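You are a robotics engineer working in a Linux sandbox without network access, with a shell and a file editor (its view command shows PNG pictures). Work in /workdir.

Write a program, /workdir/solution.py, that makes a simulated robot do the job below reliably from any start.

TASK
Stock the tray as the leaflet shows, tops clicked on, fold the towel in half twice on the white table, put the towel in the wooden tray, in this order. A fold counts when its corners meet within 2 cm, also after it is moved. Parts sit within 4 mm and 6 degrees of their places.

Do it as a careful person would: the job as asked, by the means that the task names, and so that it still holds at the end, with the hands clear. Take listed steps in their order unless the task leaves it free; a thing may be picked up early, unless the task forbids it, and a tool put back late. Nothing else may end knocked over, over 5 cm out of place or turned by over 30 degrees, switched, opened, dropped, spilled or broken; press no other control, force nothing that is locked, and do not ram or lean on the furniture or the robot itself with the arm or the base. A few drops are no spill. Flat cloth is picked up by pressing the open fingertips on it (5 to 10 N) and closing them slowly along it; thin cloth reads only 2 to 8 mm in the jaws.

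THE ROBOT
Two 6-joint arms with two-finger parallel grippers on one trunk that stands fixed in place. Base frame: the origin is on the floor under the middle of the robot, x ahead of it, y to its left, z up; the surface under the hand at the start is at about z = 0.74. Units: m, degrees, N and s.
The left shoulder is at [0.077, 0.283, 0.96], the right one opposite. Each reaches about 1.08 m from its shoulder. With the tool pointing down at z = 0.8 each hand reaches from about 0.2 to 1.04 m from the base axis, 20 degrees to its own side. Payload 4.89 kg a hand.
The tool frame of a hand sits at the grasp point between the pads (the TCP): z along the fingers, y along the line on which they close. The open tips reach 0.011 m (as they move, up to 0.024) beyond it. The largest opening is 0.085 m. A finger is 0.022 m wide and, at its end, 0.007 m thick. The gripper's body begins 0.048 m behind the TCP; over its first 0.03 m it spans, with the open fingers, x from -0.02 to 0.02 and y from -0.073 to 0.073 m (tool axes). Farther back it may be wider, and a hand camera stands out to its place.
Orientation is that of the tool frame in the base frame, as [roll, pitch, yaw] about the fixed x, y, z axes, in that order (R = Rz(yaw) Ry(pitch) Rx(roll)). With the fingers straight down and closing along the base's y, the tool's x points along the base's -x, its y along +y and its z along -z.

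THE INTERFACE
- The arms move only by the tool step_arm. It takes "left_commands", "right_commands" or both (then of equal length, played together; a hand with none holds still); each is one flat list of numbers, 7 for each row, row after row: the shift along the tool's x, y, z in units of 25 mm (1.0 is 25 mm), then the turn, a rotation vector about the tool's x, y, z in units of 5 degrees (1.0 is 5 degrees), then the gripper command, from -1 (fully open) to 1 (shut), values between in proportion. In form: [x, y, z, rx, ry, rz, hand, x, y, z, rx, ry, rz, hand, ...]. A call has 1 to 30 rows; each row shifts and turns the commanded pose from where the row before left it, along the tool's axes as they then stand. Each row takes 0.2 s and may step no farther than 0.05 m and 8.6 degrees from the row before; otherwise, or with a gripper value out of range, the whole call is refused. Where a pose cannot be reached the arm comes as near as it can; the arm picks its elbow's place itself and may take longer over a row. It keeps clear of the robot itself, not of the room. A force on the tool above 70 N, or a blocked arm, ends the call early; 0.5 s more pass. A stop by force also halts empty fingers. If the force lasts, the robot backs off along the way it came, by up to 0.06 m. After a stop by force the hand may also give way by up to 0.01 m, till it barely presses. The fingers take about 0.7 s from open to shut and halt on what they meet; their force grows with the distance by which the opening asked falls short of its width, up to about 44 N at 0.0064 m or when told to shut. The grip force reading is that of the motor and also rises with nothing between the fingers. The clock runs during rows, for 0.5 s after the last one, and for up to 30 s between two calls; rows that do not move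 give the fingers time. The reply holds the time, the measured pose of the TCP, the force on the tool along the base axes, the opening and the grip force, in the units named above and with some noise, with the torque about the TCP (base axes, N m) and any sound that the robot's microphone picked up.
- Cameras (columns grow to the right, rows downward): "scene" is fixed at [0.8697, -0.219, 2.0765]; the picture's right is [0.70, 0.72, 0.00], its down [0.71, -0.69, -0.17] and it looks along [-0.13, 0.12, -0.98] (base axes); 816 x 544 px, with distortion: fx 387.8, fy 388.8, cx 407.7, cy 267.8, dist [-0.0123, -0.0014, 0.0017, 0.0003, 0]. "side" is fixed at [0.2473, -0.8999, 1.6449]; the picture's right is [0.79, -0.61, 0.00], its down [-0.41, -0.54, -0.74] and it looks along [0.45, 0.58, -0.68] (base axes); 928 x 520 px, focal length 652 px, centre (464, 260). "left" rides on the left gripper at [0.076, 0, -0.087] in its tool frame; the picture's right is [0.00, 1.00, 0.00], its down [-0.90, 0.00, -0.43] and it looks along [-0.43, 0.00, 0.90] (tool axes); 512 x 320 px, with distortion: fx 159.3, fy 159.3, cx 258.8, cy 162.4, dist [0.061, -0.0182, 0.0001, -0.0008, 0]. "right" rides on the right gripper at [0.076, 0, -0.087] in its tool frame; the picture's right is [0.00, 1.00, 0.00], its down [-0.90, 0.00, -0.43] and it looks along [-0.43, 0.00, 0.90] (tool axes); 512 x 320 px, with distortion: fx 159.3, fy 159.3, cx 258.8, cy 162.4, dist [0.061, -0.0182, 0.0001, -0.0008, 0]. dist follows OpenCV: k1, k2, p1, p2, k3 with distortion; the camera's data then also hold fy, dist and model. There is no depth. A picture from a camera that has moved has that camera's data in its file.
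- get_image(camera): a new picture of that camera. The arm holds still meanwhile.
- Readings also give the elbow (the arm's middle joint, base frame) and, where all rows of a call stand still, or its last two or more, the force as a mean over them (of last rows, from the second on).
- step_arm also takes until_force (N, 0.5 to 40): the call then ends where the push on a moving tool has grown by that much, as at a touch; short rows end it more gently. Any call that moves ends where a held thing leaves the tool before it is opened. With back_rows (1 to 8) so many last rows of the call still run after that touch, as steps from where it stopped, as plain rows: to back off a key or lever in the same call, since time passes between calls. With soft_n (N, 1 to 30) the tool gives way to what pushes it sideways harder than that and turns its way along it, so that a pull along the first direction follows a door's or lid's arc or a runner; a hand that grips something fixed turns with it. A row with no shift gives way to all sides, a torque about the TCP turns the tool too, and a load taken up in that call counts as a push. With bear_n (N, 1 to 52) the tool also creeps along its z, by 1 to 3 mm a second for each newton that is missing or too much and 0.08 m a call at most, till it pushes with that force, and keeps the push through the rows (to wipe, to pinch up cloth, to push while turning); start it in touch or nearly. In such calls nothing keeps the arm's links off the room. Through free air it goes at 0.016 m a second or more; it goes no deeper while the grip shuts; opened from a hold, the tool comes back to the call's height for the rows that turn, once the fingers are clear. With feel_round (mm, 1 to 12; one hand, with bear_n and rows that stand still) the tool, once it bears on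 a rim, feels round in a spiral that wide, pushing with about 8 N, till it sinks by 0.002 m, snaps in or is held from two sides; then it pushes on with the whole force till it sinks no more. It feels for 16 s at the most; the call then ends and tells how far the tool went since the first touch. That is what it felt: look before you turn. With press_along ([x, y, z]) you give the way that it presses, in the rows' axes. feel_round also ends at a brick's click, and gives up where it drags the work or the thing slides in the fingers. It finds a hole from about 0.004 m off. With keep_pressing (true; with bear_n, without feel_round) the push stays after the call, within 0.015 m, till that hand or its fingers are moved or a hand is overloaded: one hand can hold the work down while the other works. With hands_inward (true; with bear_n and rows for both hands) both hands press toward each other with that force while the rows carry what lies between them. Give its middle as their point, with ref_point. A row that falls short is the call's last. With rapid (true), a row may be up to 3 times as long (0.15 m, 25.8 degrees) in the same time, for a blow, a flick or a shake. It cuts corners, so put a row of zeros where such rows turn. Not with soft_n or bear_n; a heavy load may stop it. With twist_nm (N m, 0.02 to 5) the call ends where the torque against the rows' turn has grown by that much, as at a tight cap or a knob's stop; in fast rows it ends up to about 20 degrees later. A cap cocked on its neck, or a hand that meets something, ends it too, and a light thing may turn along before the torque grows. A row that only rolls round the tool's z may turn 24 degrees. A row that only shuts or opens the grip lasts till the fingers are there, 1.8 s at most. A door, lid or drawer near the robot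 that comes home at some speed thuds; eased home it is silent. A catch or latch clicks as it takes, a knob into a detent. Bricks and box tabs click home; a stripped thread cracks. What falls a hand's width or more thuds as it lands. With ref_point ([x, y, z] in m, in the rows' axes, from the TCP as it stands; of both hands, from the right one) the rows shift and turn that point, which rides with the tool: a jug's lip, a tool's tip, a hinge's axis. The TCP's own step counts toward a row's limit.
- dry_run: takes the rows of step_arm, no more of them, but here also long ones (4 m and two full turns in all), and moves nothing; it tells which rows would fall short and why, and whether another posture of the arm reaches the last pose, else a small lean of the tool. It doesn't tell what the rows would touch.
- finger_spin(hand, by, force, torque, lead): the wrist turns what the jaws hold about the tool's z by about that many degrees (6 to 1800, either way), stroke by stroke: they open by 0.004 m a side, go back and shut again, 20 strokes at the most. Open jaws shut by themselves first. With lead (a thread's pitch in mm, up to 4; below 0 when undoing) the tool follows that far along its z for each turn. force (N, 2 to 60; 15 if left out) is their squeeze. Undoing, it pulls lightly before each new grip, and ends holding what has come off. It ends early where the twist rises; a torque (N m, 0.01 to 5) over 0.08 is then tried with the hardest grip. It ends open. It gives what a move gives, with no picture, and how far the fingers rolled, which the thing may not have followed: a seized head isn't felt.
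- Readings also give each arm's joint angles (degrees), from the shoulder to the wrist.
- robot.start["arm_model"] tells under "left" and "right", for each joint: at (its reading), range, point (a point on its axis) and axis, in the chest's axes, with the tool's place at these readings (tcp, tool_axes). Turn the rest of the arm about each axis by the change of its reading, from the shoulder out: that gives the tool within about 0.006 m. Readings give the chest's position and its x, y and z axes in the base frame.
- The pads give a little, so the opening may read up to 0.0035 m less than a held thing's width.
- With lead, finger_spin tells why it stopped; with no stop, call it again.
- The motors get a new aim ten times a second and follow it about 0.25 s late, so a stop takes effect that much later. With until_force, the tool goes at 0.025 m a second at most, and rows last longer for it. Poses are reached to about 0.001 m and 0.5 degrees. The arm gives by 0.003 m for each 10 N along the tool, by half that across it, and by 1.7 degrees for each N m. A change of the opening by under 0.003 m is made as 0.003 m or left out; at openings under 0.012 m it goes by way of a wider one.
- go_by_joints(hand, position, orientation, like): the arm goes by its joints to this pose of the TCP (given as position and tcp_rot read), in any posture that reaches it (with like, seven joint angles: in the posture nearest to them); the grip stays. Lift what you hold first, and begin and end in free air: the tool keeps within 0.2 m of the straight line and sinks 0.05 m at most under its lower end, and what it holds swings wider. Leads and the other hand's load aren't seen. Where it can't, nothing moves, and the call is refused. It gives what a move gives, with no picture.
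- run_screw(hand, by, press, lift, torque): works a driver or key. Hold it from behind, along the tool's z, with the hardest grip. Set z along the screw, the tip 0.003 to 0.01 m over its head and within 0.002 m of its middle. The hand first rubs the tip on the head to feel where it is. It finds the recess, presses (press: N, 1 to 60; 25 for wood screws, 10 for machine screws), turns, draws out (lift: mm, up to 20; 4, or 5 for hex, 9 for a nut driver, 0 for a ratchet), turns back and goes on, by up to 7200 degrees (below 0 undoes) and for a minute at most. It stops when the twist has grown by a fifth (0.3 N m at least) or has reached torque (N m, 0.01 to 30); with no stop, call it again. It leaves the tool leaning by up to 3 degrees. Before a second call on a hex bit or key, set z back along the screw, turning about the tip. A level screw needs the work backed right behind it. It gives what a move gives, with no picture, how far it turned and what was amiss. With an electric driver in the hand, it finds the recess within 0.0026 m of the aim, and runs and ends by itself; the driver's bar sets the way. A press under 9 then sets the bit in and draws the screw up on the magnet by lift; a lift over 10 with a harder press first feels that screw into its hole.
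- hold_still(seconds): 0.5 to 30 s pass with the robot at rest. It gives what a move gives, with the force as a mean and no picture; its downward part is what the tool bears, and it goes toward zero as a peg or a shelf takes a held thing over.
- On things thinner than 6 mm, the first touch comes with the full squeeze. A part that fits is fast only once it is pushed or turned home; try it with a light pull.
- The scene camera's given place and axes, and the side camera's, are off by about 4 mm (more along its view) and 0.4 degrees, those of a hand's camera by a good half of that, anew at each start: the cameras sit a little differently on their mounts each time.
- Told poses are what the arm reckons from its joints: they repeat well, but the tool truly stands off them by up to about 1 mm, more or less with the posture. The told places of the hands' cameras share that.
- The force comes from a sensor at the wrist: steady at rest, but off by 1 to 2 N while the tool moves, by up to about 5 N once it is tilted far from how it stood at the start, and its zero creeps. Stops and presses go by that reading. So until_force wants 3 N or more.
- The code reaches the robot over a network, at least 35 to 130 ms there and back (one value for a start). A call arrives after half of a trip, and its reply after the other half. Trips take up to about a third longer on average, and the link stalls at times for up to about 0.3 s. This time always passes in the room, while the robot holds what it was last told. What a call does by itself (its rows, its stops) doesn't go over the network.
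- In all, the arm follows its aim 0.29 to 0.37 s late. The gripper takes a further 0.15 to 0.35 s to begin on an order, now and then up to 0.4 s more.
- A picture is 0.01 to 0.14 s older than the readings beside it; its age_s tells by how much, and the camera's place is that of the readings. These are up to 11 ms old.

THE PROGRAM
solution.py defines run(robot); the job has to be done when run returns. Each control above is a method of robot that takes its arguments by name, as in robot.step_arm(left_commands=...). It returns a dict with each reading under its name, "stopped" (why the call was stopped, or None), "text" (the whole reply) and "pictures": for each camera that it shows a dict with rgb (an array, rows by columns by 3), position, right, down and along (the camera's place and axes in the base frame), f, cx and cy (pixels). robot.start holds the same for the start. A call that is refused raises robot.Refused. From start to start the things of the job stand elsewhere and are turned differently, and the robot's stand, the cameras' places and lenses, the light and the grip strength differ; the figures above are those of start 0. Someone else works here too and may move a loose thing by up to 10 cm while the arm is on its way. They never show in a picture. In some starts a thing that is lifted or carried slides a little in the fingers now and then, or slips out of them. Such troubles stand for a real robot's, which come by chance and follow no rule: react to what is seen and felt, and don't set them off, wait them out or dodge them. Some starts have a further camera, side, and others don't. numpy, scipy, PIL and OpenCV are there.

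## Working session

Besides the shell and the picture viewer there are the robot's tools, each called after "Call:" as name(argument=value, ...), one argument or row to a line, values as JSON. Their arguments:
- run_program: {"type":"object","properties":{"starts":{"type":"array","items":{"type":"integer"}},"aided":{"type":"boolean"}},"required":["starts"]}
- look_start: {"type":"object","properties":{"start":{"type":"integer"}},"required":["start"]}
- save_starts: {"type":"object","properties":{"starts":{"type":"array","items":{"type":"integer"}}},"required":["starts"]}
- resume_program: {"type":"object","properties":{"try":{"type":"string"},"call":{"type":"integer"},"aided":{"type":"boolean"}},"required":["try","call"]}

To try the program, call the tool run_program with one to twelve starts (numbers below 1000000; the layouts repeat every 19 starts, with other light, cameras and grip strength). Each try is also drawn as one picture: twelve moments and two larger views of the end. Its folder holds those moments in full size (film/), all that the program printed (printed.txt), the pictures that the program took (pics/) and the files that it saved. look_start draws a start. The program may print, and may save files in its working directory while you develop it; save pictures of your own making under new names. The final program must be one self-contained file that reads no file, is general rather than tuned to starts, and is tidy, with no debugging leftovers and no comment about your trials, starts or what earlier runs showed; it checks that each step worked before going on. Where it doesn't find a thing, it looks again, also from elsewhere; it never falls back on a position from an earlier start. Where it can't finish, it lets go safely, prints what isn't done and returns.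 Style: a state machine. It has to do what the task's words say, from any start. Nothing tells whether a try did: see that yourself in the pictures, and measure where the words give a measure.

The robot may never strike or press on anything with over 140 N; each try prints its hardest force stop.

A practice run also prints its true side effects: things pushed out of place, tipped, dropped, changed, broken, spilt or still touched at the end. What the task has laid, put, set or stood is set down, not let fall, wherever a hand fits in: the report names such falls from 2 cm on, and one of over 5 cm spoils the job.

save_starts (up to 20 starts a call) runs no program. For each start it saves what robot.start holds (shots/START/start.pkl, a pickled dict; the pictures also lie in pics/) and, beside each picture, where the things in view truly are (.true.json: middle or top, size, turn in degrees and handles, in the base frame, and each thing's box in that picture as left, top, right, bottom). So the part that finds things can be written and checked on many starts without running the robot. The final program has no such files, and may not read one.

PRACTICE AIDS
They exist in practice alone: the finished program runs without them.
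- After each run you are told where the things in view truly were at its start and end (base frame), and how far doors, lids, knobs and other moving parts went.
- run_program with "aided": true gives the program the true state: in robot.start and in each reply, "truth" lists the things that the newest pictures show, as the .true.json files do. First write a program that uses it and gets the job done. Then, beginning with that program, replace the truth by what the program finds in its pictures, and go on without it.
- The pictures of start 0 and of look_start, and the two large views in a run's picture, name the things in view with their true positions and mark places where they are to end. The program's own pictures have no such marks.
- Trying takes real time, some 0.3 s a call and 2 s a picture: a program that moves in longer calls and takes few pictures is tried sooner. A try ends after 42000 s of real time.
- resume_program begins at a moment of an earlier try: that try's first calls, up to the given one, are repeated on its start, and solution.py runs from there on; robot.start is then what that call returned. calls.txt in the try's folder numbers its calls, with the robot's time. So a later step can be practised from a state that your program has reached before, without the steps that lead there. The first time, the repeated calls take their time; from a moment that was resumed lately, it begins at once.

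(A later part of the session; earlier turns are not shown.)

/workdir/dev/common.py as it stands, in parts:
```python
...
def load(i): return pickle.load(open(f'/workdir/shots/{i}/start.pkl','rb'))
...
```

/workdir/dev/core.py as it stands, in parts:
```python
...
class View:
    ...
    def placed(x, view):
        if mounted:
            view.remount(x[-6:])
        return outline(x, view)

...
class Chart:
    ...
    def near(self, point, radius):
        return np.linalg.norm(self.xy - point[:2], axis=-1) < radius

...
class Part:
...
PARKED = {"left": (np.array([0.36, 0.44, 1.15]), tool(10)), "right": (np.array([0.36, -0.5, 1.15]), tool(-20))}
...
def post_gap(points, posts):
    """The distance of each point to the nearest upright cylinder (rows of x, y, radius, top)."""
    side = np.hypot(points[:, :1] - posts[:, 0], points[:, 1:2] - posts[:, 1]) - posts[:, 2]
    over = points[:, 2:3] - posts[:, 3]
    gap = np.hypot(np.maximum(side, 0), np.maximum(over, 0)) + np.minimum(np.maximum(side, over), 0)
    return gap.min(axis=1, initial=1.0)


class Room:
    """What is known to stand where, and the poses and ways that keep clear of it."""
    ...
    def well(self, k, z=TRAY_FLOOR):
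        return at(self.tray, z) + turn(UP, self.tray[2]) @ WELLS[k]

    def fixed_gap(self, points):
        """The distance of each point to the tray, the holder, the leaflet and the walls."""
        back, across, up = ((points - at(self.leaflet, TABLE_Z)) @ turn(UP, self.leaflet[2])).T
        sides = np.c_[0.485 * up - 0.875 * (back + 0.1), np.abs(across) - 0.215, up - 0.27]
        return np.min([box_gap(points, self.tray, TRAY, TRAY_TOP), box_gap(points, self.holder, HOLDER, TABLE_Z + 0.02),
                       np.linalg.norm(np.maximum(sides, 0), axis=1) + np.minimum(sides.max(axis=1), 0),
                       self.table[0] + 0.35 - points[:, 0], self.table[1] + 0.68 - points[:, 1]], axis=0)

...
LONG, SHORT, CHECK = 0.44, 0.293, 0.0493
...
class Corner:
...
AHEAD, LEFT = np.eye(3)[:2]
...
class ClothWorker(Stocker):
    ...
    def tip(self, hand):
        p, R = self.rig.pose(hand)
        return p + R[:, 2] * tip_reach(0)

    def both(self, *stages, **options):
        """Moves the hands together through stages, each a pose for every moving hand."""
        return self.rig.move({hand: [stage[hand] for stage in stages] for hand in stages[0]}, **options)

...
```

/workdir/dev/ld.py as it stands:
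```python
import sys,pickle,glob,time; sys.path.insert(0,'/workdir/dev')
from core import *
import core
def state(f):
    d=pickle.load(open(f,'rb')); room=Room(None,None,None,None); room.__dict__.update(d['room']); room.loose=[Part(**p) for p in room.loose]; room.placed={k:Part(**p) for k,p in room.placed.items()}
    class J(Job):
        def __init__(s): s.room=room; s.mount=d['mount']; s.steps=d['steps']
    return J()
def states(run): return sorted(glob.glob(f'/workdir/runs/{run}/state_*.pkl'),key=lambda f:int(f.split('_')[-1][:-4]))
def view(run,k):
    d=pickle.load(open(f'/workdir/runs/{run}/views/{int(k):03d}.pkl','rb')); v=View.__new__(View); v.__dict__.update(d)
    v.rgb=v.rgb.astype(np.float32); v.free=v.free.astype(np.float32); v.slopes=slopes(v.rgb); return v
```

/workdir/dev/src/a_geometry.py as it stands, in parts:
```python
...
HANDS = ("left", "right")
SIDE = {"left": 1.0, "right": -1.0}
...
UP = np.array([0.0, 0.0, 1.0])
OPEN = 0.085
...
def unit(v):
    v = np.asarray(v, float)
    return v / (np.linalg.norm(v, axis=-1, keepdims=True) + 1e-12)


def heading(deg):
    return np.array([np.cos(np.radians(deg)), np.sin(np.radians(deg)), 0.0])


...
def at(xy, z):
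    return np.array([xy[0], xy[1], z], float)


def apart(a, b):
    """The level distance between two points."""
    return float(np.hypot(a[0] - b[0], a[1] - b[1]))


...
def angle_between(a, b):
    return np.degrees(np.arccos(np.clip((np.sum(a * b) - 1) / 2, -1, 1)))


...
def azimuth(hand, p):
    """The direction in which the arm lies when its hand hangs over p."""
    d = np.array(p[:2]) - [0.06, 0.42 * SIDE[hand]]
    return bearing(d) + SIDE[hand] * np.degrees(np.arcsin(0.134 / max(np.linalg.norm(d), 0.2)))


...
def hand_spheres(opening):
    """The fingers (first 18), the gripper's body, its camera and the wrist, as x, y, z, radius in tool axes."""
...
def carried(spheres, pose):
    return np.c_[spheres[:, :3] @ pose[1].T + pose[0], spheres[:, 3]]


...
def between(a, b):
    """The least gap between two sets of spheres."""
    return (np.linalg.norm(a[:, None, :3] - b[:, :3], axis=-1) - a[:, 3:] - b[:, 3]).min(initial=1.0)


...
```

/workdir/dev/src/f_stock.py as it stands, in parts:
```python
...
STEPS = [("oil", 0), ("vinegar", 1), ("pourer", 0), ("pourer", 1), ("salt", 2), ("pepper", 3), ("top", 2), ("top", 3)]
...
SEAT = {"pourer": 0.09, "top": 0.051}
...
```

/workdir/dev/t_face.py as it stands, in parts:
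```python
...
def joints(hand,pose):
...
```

```bash
cd /workdir && cat > dev/mock.py <<'E'
"""kinematic check of the towel states in all layouts"""
import sys,glob,json,collections; sys.path.insert(0,'/workdir/dev')
from ld import *
from t_face import joints
def layout(i):
    T={t['name']+str('top' in t):t for f in glob.glob(f'/workdir/shots/{i}/pics/*.true.json') for t in json.load(open(f))['things']}
    x0,y0=T['white tableTrue']['top'][:2]; l=T.get('leafletFalse',{'centre':[x0+.123,y0-.105],'yaw':-90})
    room=Room(np.array([x0,y0]),np.array([x0-.165,y0-.295,0]),np.array([x0-.25,y0+.415,0]),np.array([*l['centre'][:2],l['yaw']+90]))
    for name,k in STEPS: room.placed[name+str(k)]=Part(name,room.well(k)+SEAT.get(name,0)*UP,np.eye(3))
    return room
REC=collections.defaultdict(list)
class MRig(Rig):
    def __init__(s,job): s.job=job; s.P=dict(PARKED); s.opening=dict.fromkeys(HANDS,OPEN); s.clicks=0
    def pose(s,h): return s.P[h]
    def width(s,h): return max(s.opening[h],.002)
    def play(s,paths,openings=None,**o):
        n=len(next(iter(paths.values()))); job=s.job
        for k in range(n):
            prev=dict(s.P)
            for h in paths: s.P[h]=paths[h][k]; s.opening[h]=float(np.broadcast_to((openings or {}).get(h,s.opening[h]),n)[k])
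            S={h:np.vstack([arms(h,s.P[h]),carried(hand_spheres(s.opening[h]),s.P[h])]) for h in HANDS}
            d=between(S['left'],S['right'])
            for h in paths:
                j=joints(h,s.P[h]); j0=joints(h,prev[h]); sp=S[h]; e=job.room.table[0]-.35
                posts=np.vstack([p.posts() for p in job.room.placed.values()])
                tr=job.room.tray; pts=sp[:,:3]
                g=job.room.fixed_gap(pts)
                if job.state in('stow','check_tray'):
                    inside=(np.abs(pts[:,:2]-[tr[0]-.034,tr[1]])<[.099,.135]).all(1); wall=np.array([.099,.135])-np.abs(pts[:,:2]-[tr[0]-.034,tr[1]])
                    g=np.where(inside,np.minimum(pts[:,2]-.746,np.hypot(wall.min(1),np.maximum(pts[:,2]-.766,0))),g)
                things=(np.minimum(g,post_gap(pts,posts))-sp[:,3]).min()
                body=np.r_[0:len(sp)-len(hand_spheres(0)),len(sp)-len(hand_spheres(0))+18:len(sp)]
                table=(np.hypot(np.maximum(e-pts[:,0],0),np.maximum(pts[:,2]-.74,0))-sp[:,3])[body].min()
                step=max(abs(a-b) for a,b in zip(j[:6],j0[:6]))
                REC[job.state,h].append((job.no,j[1],j[2],j[3],j[4],j[5],j[6],things*1000,table*1000,d*1000,step))
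                if np.linalg.norm(s.P[h][0]-prev[h][0])>.05 or angle_between(s.P[h][1],prev[h][1])>8.6: print('ROW TOO LONG',job.state)
        job.time+=n*.2+.5
def arms(hand,pose):
    (p,R),side=pose,SIDE[hand]; base,flange=np.array([.06,.42*side,.96]),p-.242*R[:,2]; out=heading(azimuth(hand,flange)); across=np.array([-out[1],out[0],0.])
    link=unit(np.cross(R[:,2],across)); wrist=flange-.1*link; sh=np.radians(joints(hand,pose)[1])
    J=np.array([base+.425*(np.sin(sh)*out+np.cos(sh)*UP),wrist+.127*side*across,wrist,flange]); J=np.vstack([np.linspace(*J[:2],6),J[2:]])
    return np.c_[J,np.full(len(J),.062)]
class FC:
    def __init__(s,v,p,reach=0): s.p=np.array(p)
    def extreme(s,o): return s.p+[0,0,0]+np.random.rand()*1e-4
    def outline(s,o): return s.p.copy()
    def corner(s,o): return Corner(s.p.copy(),(.015,.039),0)
    def uppermost(s,o,n,p): return Corner(np.array(n),p,0)
    def flattened(s,o,n,p): return n
core.Cloth=FC
class M(Job):
    def __init__(s,i,first):
        s.rig=MRig(s); s.room=layout(i); s.no=i; s.steps=[]; s.held=dict.fromkeys(HANDS); s.grips={}; s.lines={}; s.holder='left'; s.rounds=s.turns=s.folds=0; s.time=0; s.first=first; s.tips=0
    def view(s,c): return None
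    def stretch(s,most):
        gap=most-.045
        more=(gap-apart(s.tip('left'),s.tip('right')))/2
        s.both({h:(s.rig.pose(h)[0]+more*SIDE[h]*LEFT,s.rig.pose(h)[1]) for h in HANDS}); s.lines={h:s.tip(h)[1] for h in HANDS}; return gap
def go(i,first):
    job=M(i,first); r=job.room
    core.towel_mask=lambda chart,v,z: chart.near(r.table+[-.2,.1 if first=='left' else -.1],.08)
    def le(views,top):
        job.tips+=len(views)>1
        return at(top,top[2]-(.25 if job.rounds<2 else .5)),list(np.random.rand(3))
    core.lowest_end=le
    state=job.stocked
    while state:
        job.state=state.__name__; state=state()
    return job.time
if __name__=='__main__':
    for i in ([int(a) for a in sys.argv[1:]] or [0,1,3,7,8,16,17,18]):
        for first in HANDS:
            try: t=go(i,first)
            except Trouble as e: print(i,first,e)
    print('time',t)
    for (st,h),r in REC.items():
        r=np.array(r); f=lambda k,m: f"{r[m(r[:,k]),k]:.0f}@{r[m(r[:,k]),0]:.0f}"; a,b=np.argmin,np.argmax
        print(f"{st:12} {h[0]} sh {f(1,a):7} el {f(2,a):6} {f(2,b):7} nod {f(3,a):6} {f(3,b):7} j5 {f(4,a):6} {f(4,b):7} roll {f(5,a):8} {f(5,b):7} d {f(6,a):7} things {f(7,a):7} table {f(8,a):7} arms {f(9,a):7} step {f(10,b)}")
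E
time python dev/mock.py
```

```text
time 240.5000000000001
gather       l sh -31@0   el 21@18  111@0   nod 45@18  144@8   j5 90@0   90@0    roll -12@3    20@0    d 301@0   things -1@3    table 27@0    arms 293@1   step 15@3
gather       r sh -29@0   el 58@7   118@0   nod 81@0   148@0   j5 90@0   90@0    roll -20@0    15@16   d 310@0   things 9@18    table 27@0    arms 293@1   step 10@7
hang         l sh -35@0   el 26@1   125@1   nod 64@8   195@0   j5 48@1   93@0    roll -20@3    19@0    d 273@1   things 7@3     table 55@0    arms 35@16   step 10@7
hang         r sh -36@0   el 28@7   122@3   nod 78@3   194@3   j5 85@0   127@3   roll -19@0    24@1    d 269@3   things 41@8    table 55@0    arms 35@16   step 13@8
take_tip     r sh -1@3    el 60@16  124@3   nod 161@1  252@18  j5 24@3   126@3   roll -28@3    10@3    d 420@3   things -50@17  table 88@8    arms 122@7   step 15@3
swap         l sh 1@1     el 26@7   105@17  nod 62@8   199@17  j5 90@0   147@1   roll 0@0      16@1    d 456@17  things 86@3    table 415@0   arms 19@17   step 10@1
swap         r sh 12@3    el 27@0   91@3    nod 68@3   196@3   j5 39@8   116@1   roll -11@8    5@1     d 533@3   things 267@8   table 414@8   arms 19@17   step 10@0
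take_tip     l sh -16@1   el 89@3   140@1   nod 150@1  256@18  j5 49@1   162@1   roll -11@0    37@1    d 321@1   things 32@3    table 88@3    arms 25@1    step 20@1
lay_diagonal l sh -34@8   el 31@1   143@8   nod 84@7   236@1   j5 63@0   149@17  roll 0@0      78@16   d 290@8   things 73@3    table 125@0   arms 181@16  step 11@17
lay_diagonal r sh -14@0   el 31@7   129@0   nod 77@1   229@18  j5 35@3   116@0   roll -43@18   1@0     d 405@0   things 28@17   table 125@0   arms 181@16  step 9@3
take_flap    l sh 8@8     el 48@7   127@8   nod 104@7  152@8   j5 90@0   90@0    roll -93@3    64@16   d 480@8   things 73@18   table 29@0    arms 220@18  step 11@0
take_flap    r sh 25@0    el 31@7   103@0   nod 95@7   140@0   j5 90@0   90@0    roll -43@18   113@17  d 623@0   things 35@7    table 29@0    arms 196@17  step 11@0
spread       l sh -29@8   el 32@7   137@8   nod 85@7   148@8   j5 89@1   91@0    roll -93@3    60@17   d 314@8   things 51@3    table 47@0    arms 177@18  step 6@7
spread       r sh -16@0   el 13@7   127@0   nod 79@7   137@0   j5 87@1   90@0    roll -44@18   113@17  d 397@0   things 30@18   table 47@0    arms 177@18  step 8@7
take_edge    l sh -11@8   el 28@7   156@8   nod 84@7   240@16  j5 50@3   102@0   roll -128@3   50@17   d 284@16  things 37@0    table 22@0    arms 146@8   step 31@16
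take_edge    r sh -5@0    el 0@7    155@0   nod 70@7   243@3   j5 78@0   114@16  roll -43@18   122@16  d 279@3   things 16@7    table 22@0    arms 146@8   step 30@3
lay_out      l sh -22@8   el 31@7   155@8   nod 86@0   221@16  j5 53@0   73@0    roll -128@3   -92@1   d 300@16  things 59@3    table 41@0    arms 141@1   step 15@16
lay_out      r sh -16@0   el 28@7   155@0   nod 90@7   224@3   j5 87@1   111@16  roll 96@18    122@16  d 291@3   things 50@0    table 44@0    arms 141@1   step 15@0
fold_over    l sh 11@8    el 37@7   156@8   nod 92@7   236@16  j5 52@3   73@3    roll -123@3   -92@1   d 280@8   things 66@0    table 23@0    arms 141@0   step 9@8
fold_over    r sh 13@0    el 34@7   150@0   nod 93@7   227@3   j5 87@16  115@8   roll 96@18    124@16  d 313@3   things 54@18   table 25@0    arms 141@0   step 8@3
check_fold   l sh -10@8   el 91@7   158@8   nod 115@7  224@16  j5 52@3   94@1    roll -123@3   10@16   d 271@8   things 82@3    table 78@0    arms 141@0   step 15@8
check_fold   r sh -1@0    el 85@1   151@3   nod 113@1  216@3   j5 83@18  115@8   roll 6@18     124@16  d 313@3   things 83@3    table 78@7    arms 141@0   step 11@0
take_end     l sh -9@8    el 95@7   145@8   nod 117@7  160@0   j5 90@0   102@0   roll -8@3     15@16   d 372@8   things 39@0    table 25@0    arms 280@8   step 12@8
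take_end     r sh -3@0    el 90@1   155@0   nod 115@1  246@3   j5 78@0   107@16  roll 5@18     120@16  d 276@3   things 35@3    table 25@0    arms 280@8   step 31@3
turn_page    l sh -31@0   el 90@7   114@16  nod 80@0   138@0   j5 90@0   102@0   roll -7@3     20@0    d 301@0   things -1@3    table 72@0    arms 283@1   step 8@3
turn_page    r sh 32@3    el 32@1   137@3   nod 125@1  240@3   j5 92@3   153@16  roll -44@7    110@1   d 394@3   things 49@0    table 29@0    arms 101@16  step 8@16
check_page   l sh -28@0   el 90@7   114@16  nod 84@0   119@8   j5 90@0   90@0    roll -7@3     18@1    d 320@3   things 3@18    table 210@0   arms -44@1   step 5@3
check_page   r sh 32@3    el 40@1   81@3    nod 99@1   149@3   j5 90@0   128@1   roll -41@7    36@16   d 705@3   things 73@0    table 80@0    arms -44@1   step 8@0
take_folded  l sh 3@0     el 87@7   154@0   nod 114@7  252@0   j5 86@0   109@1   roll -23@0    82@1    d 278@0   things 42@7    table 18@1    arms 60@1    step 27@0
take_folded  r sh 3@0     el 58@1   153@0   nod 108@1  250@0   j5 73@7   94@0    roll -80@7    36@16   d 286@0   things 26@1    table 18@1    arms 60@1    step 26@0
stow         l sh 8@0     el 19@7   154@0   nod 116@7  241@0   j5 76@0   113@1   roll 48@0     84@1    d 285@0   things 2@3     table 28@0    arms 151@1   step 11@0
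stow         r sh 0@0     el 84@7   163@8   nod 118@18 239@0   j5 44@0   81@0    roll -159@0   -71@0   d 260@8   things 2@3     table 28@0    arms 151@1   step 10@0
check_tray   l sh -33@0   el 71@18  129@16  nod 80@0   197@16  j5 74@0   90@0    roll 7@3      62@1    d 292@8   things -1@3    table 70@0    arms 151@1   step 10@0
check_tray   r sh -29@0   el 80@7   163@8   nod 81@0   199@16  j5 44@0   93@16   roll -159@0   14@16   d 259@8   things 28@3    table 70@0    arms 151@1   step 18@0
real	0m25.381s
user	0m25.154s
sys	0m0.282s
```

```bash
cd /workdir && ls && wc -l dev/src/*.py dev/*.py && cat dev/src/a_geometry.py
```

```text
dev
pics
runs
shots
solution.py
start0
view
   249 dev/src/a_geometry.py
   242 dev/src/b_vision.py
   189 dev/src/c_parts.py
   105 dev/src/d_room.py
   112 dev/src/e_worker.py
   201 dev/src/f_stock.py
   118 dev/src/g_cloth.py
   413 dev/src/h_towel.py
    16 dev/src/z_main.py
     9 dev/build.py
    29 dev/common.py
  1645 dev/core.py
    18 dev/crop.py
    61 dev/exp.py
   175 dev/find.py
    68 dev/hooks.py
    12 dev/ld.py
   155 dev/lib.py
    78 dev/mock.py
    15 dev/mont.py
    11 dev/moves.py
    98 dev/parts.py
    17 dev/pv.py
   135 dev/see.py
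    43 dev/t_cal.py
    10 dev/t_corner.py
    24 dev/t_face.py
    23 dev/t_hang.py
    22 dev/t_holes.py
    16 dev/t_l.py
    20 dev/t_leaf.py
    30 dev/t_near.py
    32 dev/t_prof.py
    15 dev/t_scene.py
    20 dev/t_sv.py
    15 dev/t_tip.py
    27 dev/t_way.py
    20 dev/top.py
     9 dev/v.py
    46 dev/world.py
    25 dev/x_base.py
    71 dev/x_lib.py
   158 dev/x_t1.py
    39 dev/x_t2.py
  4836 total
import re
from collections import Counter
from dataclasses import dataclass

import cv2
import numpy as np
from scipy.optimize import least_squares
from scipy.spatial.transform import Rotation, Slerp

HANDS = ("left", "right")
SIDE = {"left": 1.0, "right": -1.0}
OTHER = {"left": "right", "right": "left"}
UP = np.array([0.0, 0.0, 1.0])
OPEN = 0.085
CAMERA = np.array([0.076, 0.0, -0.087])
CAMERA_AXES = np.array([[0.0, 1.0, 0.0], [-0.902, 0.0, -0.431], [-0.431, 0.0, 0.902]])
MOUNT_SPREAD = np.array([0.003, 0.003, 0.006, 0.005, 0.005, 0.005])

TABLE, TABLE_Z = np.array([0.70, 1.20]), 0.74
TRAY, TRAY_TOP, TRAY_FLOOR = np.array([0.28, 0.284]), 0.766, 0.746
WELLS = np.array([[0.102, 0.066 * k, 0.0] for k in (1.5, 0.5, -0.5, -1.5)])
COMPARTMENT = np.array([-0.034, 0.0, 0.0])
HOLDER = np.array([0.10, 0.044])


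class Trouble(Exception):
    """A step did not turn out as it should."""


# ---------------------------------------------------------------- geometry

def unit(v):
    v = np.asarray(v, float)
    return v / (np.linalg.norm(v, axis=-1, keepdims=True) + 1e-12)


def heading(deg):
    return np.array([np.cos(np.radians(deg)), np.sin(np.radians(deg)), 0.0])


def bearing(v):
    return np.degrees(np.arctan2(v[1], v[0]))


def turn(axis, deg):
    return Rotation.from_rotvec(unit(axis) * np.radians(deg)).as_matrix()


def tool(yaw=0.0, pitch=0.0):
    """Fingers down and closing along y, swung forward by pitch, then turned by yaw."""
    return turn(UP, yaw) @ turn([0, 1, 0], -pitch) @ np.diag([-1.0, 1.0, -1.0])


def at(xy, z):
    return np.array([xy[0], xy[1], z], float)


def apart(a, b):
    """The level distance between two points."""
    return float(np.hypot(a[0] - b[0], a[1] - b[1]))


def raised(pose, by):
    return pose[0] + by * UP, pose[1]


def angle_between(a, b):
    return np.degrees(np.arccos(np.clip((np.sum(a * b) - 1) / 2, -1, 1)))


def frame(axis):
    """A rotation whose z is the given axis."""
    z = unit(axis)
    x = unit(np.cross([0, 1, 0] if abs(z[1]) < 0.9 else [1, 0, 0], z))
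    return np.c_[x, np.cross(z, x), z]


def circle(count):
    a = np.linspace(0, 2 * np.pi, count, endpoint=False)
    return np.c_[np.cos(a), np.sin(a), 0 * a]


def square(reach, step):
    a = np.arange(-reach, reach + step / 2, step)
    return np.stack(np.meshgrid(a, a, [0.0]), -1).reshape(-1, 3)


def ramp(value, low, high):
    return np.clip((value - low) / (high - low), 0, 1)


def effort(a, b):
    """The number of full-speed rows between two poses."""
    return max(np.linalg.norm(b[0] - a[0]) / 0.048, angle_between(a[1], b[1]) / 8.3)


def length(poses):
    return sum(effort(a, b) for a, b in zip(poses, poses[1:]))


def sweep(poses, count):
    """count poses, evenly spaced in effort, from just after the first pose to the last."""
    marks = np.cumsum([0.0] + [effort(a, b) + 1e-6 for a, b in zip(poses, poses[1:])])
    ts = np.minimum(np.linspace(0, marks[-1], count + 1)[1:], marks[-1])
    places = np.array([np.interp(ts, marks, column) for column in np.array([p for p, _ in poses]).T]).T
    return list(zip(places, Slerp(marks, Rotation.from_matrix([R for _, R in poses]))(ts).as_matrix()))


# ---------------------------------------------------------------- the arms

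def azimuth(hand, p):
    """The direction in which the arm lies when its hand hangs over p."""
    d = np.array(p[:2]) - [0.06, 0.42 * SIDE[hand]]
    return bearing(d) + SIDE[hand] * np.degrees(np.arcsin(0.134 / max(np.linalg.norm(d), 0.2)))


def posture(hand, pose, bend=16):
    """The wrist's roll and the places of the elbow and the wrist joints; None if the pose is out of easy reach."""
    (p, R), side = pose, SIDE[hand]
    base, flange = np.array([0.06, 0.42 * side, 0.96]), p - 0.242 * R[:, 2]
    out = heading(azimuth(hand, flange))
    across = np.array([-out[1], out[0], 0.0])
    if apart(flange, base) < 0.2 or abs(R[:, 2] @ across) > 0.95:
        return None
    link = unit(np.cross(R[:, 2], across))
    wrist = flange - 0.1 * link
    x, z = (wrist - base) @ out, wrist[2] - base[2]
    elbow = np.arccos(np.clip((x * x + z * z - 0.425 ** 2 - 0.392 ** 2) / (2 * 0.425 * 0.392), -1, 1))
    shoulder = np.arctan2(x, z) - np.arctan2(0.392 * np.sin(elbow), 0.425 + 0.392 * np.cos(elbow))
    nod = np.degrees(shoulder + elbow + np.arctan2(link[2], link @ out))
    roll = np.degrees(np.arctan2(R[:, 1] @ link, -R[:, 0] @ link))
    if not (bend < np.degrees(elbow) < 148 and shoulder > -0.6 and -50 < nod < 255 and abs(roll) < 173 - bend / 2):
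        return None
    return roll, np.array([base + 0.425 * (np.sin(shoulder) * out + np.cos(shoulder) * UP),
                           wrist + 0.127 * side * across, wrist, flange])


def leaning(hand, p, yaw=None):
    """The pose at p with the fingers down, or leaning outward just enough to be reached."""
    out = azimuth(hand, p)
    for lean in range(0, 91, 3):
        pose = np.array(p, float), turn(heading(out - 90), lean) @ tool(out if yaw is None else yaw)
        if posture(hand, pose, 26):
            break
    return pose


def within(hand, pose):
    """The pose, drawn in or pushed out just enough to be reached."""
    out = heading(azimuth(hand, pose[0]))
    shifted = [(pose[0] + d * out, pose[1]) for d in sorted(np.arange(-20, 11) / 100, key=abs)]
    return next((pose for pose in shifted if posture(hand, pose, 14)), pose)


def tip_reach(opening):
    """How far the fingertips stand beyond the tool's origin."""
    return 0.025 - 0.014 * (opening / OPEN) ** 2.4


def hand_spheres(opening):
    """The fingers (first 18), the gripper's body, its camera and the wrist, as x, y, z, radius in tool axes."""
    tip, half = tip_reach(opening), opening / 2
    finger = [(x, half + 0.004, tip - d, 0.0045) for x in (-0.0075, 0, 0.0075) for d in (0.0045, 0.012)]
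    finger += [(x, half + 0.006, tip - 0.022, 0.007) for x in (-0.005, 0.005)] + [(0, half + 0.009, tip - 0.035, 0.011)]
    knuckle = [(0, half + 0.014, tip - 0.049, 0.014), (0, 0.032 + 0.5 * half, -0.052, 0.02), (0, 0.045, -0.075, 0.022)]
    body = [(0, 0, -0.068, 0.021), (0, 0, -0.105, 0.042), (0, 0, -0.15, 0.045), (0, 0, -0.2, 0.05),
            (0.082, 0, -0.098, 0.028), (0.05, 0, -0.12, 0.015), (-0.048, 0, -0.13, 0.022)]
    return np.array([(x, s * y, z, r) for x, y, z, r in finger + knuckle for s in (-1, 1)] + body)


def carried(spheres, pose):
    return np.c_[spheres[:, :3] @ pose[1].T + pose[0], spheres[:, 3]]


def arm_spheres(hand, pose):
    """The forearm and the wrist; none if the pose is out of reach."""
    arm = posture(hand, pose, 0)
    joints = np.vstack([np.linspace(*arm[1][:2], 6), arm[1][2:]]) if arm else np.zeros((0, 3))
    return np.c_[joints, np.full(len(joints), 0.062)]


def whole_arm(hand, pose):
    return np.vstack([arm_spheres(hand, pose), carried(hand_spheres(OPEN)[18:], pose)])


def between(a, b):
    """The least gap between two sets of spheres."""
    return (np.linalg.norm(a[:, None, :3] - b[:, :3], axis=-1) - a[:, 3:] - b[:, 3]).min(initial=1.0)


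class Rig:
    """Moves the hands through poses given in the base frame."""

    def __init__(self, robot):
        self.robot, self.reply = robot, robot.start
        self.opening = {hand: OPEN if self.width(hand) > 0.08 else 0.0 for hand in HANDS}
        self.clicks = 0

    def pose(self, hand):
        R = Rotation.from_euler("xyz", self.reply[hand + "_tcp_rot"], degrees=True).as_matrix()
        return np.array(self.reply[hand + "_position"], float), R

    def width(self, hand):
        return self.reply[hand + "_width"]

    def force(self, hand):
        return np.array(self.reply.get(hand + "_mean force", self.reply[hand + "_contact_force"]))

    def play(self, paths, openings=None, **options):
        """Runs one pose a row for each hand in paths. Returns why it was stopped, or None."""
        rows, widths = {}, {}
        for hand, path in paths.items():
            widths[hand] = np.broadcast_to((openings or {}).get(hand, self.opening[hand]), len(path))
            rows[hand] = [[*R0.T @ (p - p0) / 0.025, *Rotation.from_matrix(R0.T @ R).as_rotvec(degrees=True) / 5,
                           np.clip(1 - 2 * w / OPEN, -1, 1)]
                          for (p0, R0), (p, R), w in zip([self.pose(hand)] + path, path, widths[hand])]
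            self.opening[hand] = float(widths[hand][-1])
        for k in range(0, max(map(len, rows.values())), 30):
            commands = {hand + "_commands": np.ravel(r[k:k + 30]).tolist() for hand, r in rows.items()}
            self.reply = self.robot.step_arm(**commands, **options)
            self.clicks += bool(re.search("heard.*(click|snap)", self.reply["text"]))
            if self.reply["stopped"]:
                break
        return self.reply["stopped"]

    def move(self, goals, pace=1.0, openings=None, rest=0, **options):
        """goals: for each hand the poses to pass through. pace: the share of the top speed."""
        ways = {hand: [self.pose(hand)] + list(poses) for hand, poses in goals.items()}
        count = int(max(map(length, ways.values())) / pace) + 1
        return self.play({hand: sweep(way, count) + way[-1:] * rest for hand, way in ways.items()}, openings, **options)

    def go(self, hand, *poses, opening=None, **options):
        return self.move({hand: poses}, openings=None if opening is None else {hand: opening}, **options)

    def shift(self, hand, by, **options):
        p, R = self.pose(hand)
        return self.go(hand, (p + by, R), **options)

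    def grip(self, hand, opening, rows=1, **options):
        widths = np.linspace(min(self.width(hand), OPEN), opening, rows + 1)[1:]
        return self.play({hand: [self.pose(hand)] * rows}, {hand: widths}, **options)

    def press(self, hand, force, seconds, **options):
        """Bears straight down with this force."""
        pose = self.pose(hand)
        return self.play({hand: [pose] * round(seconds / 0.2)}, bear_n=force, press_along=(-pose[1][2]).tolist(), **options)

    def picture(self, camera):
        return self.robot.get_image(camera=camera)["pictures"][camera]
```

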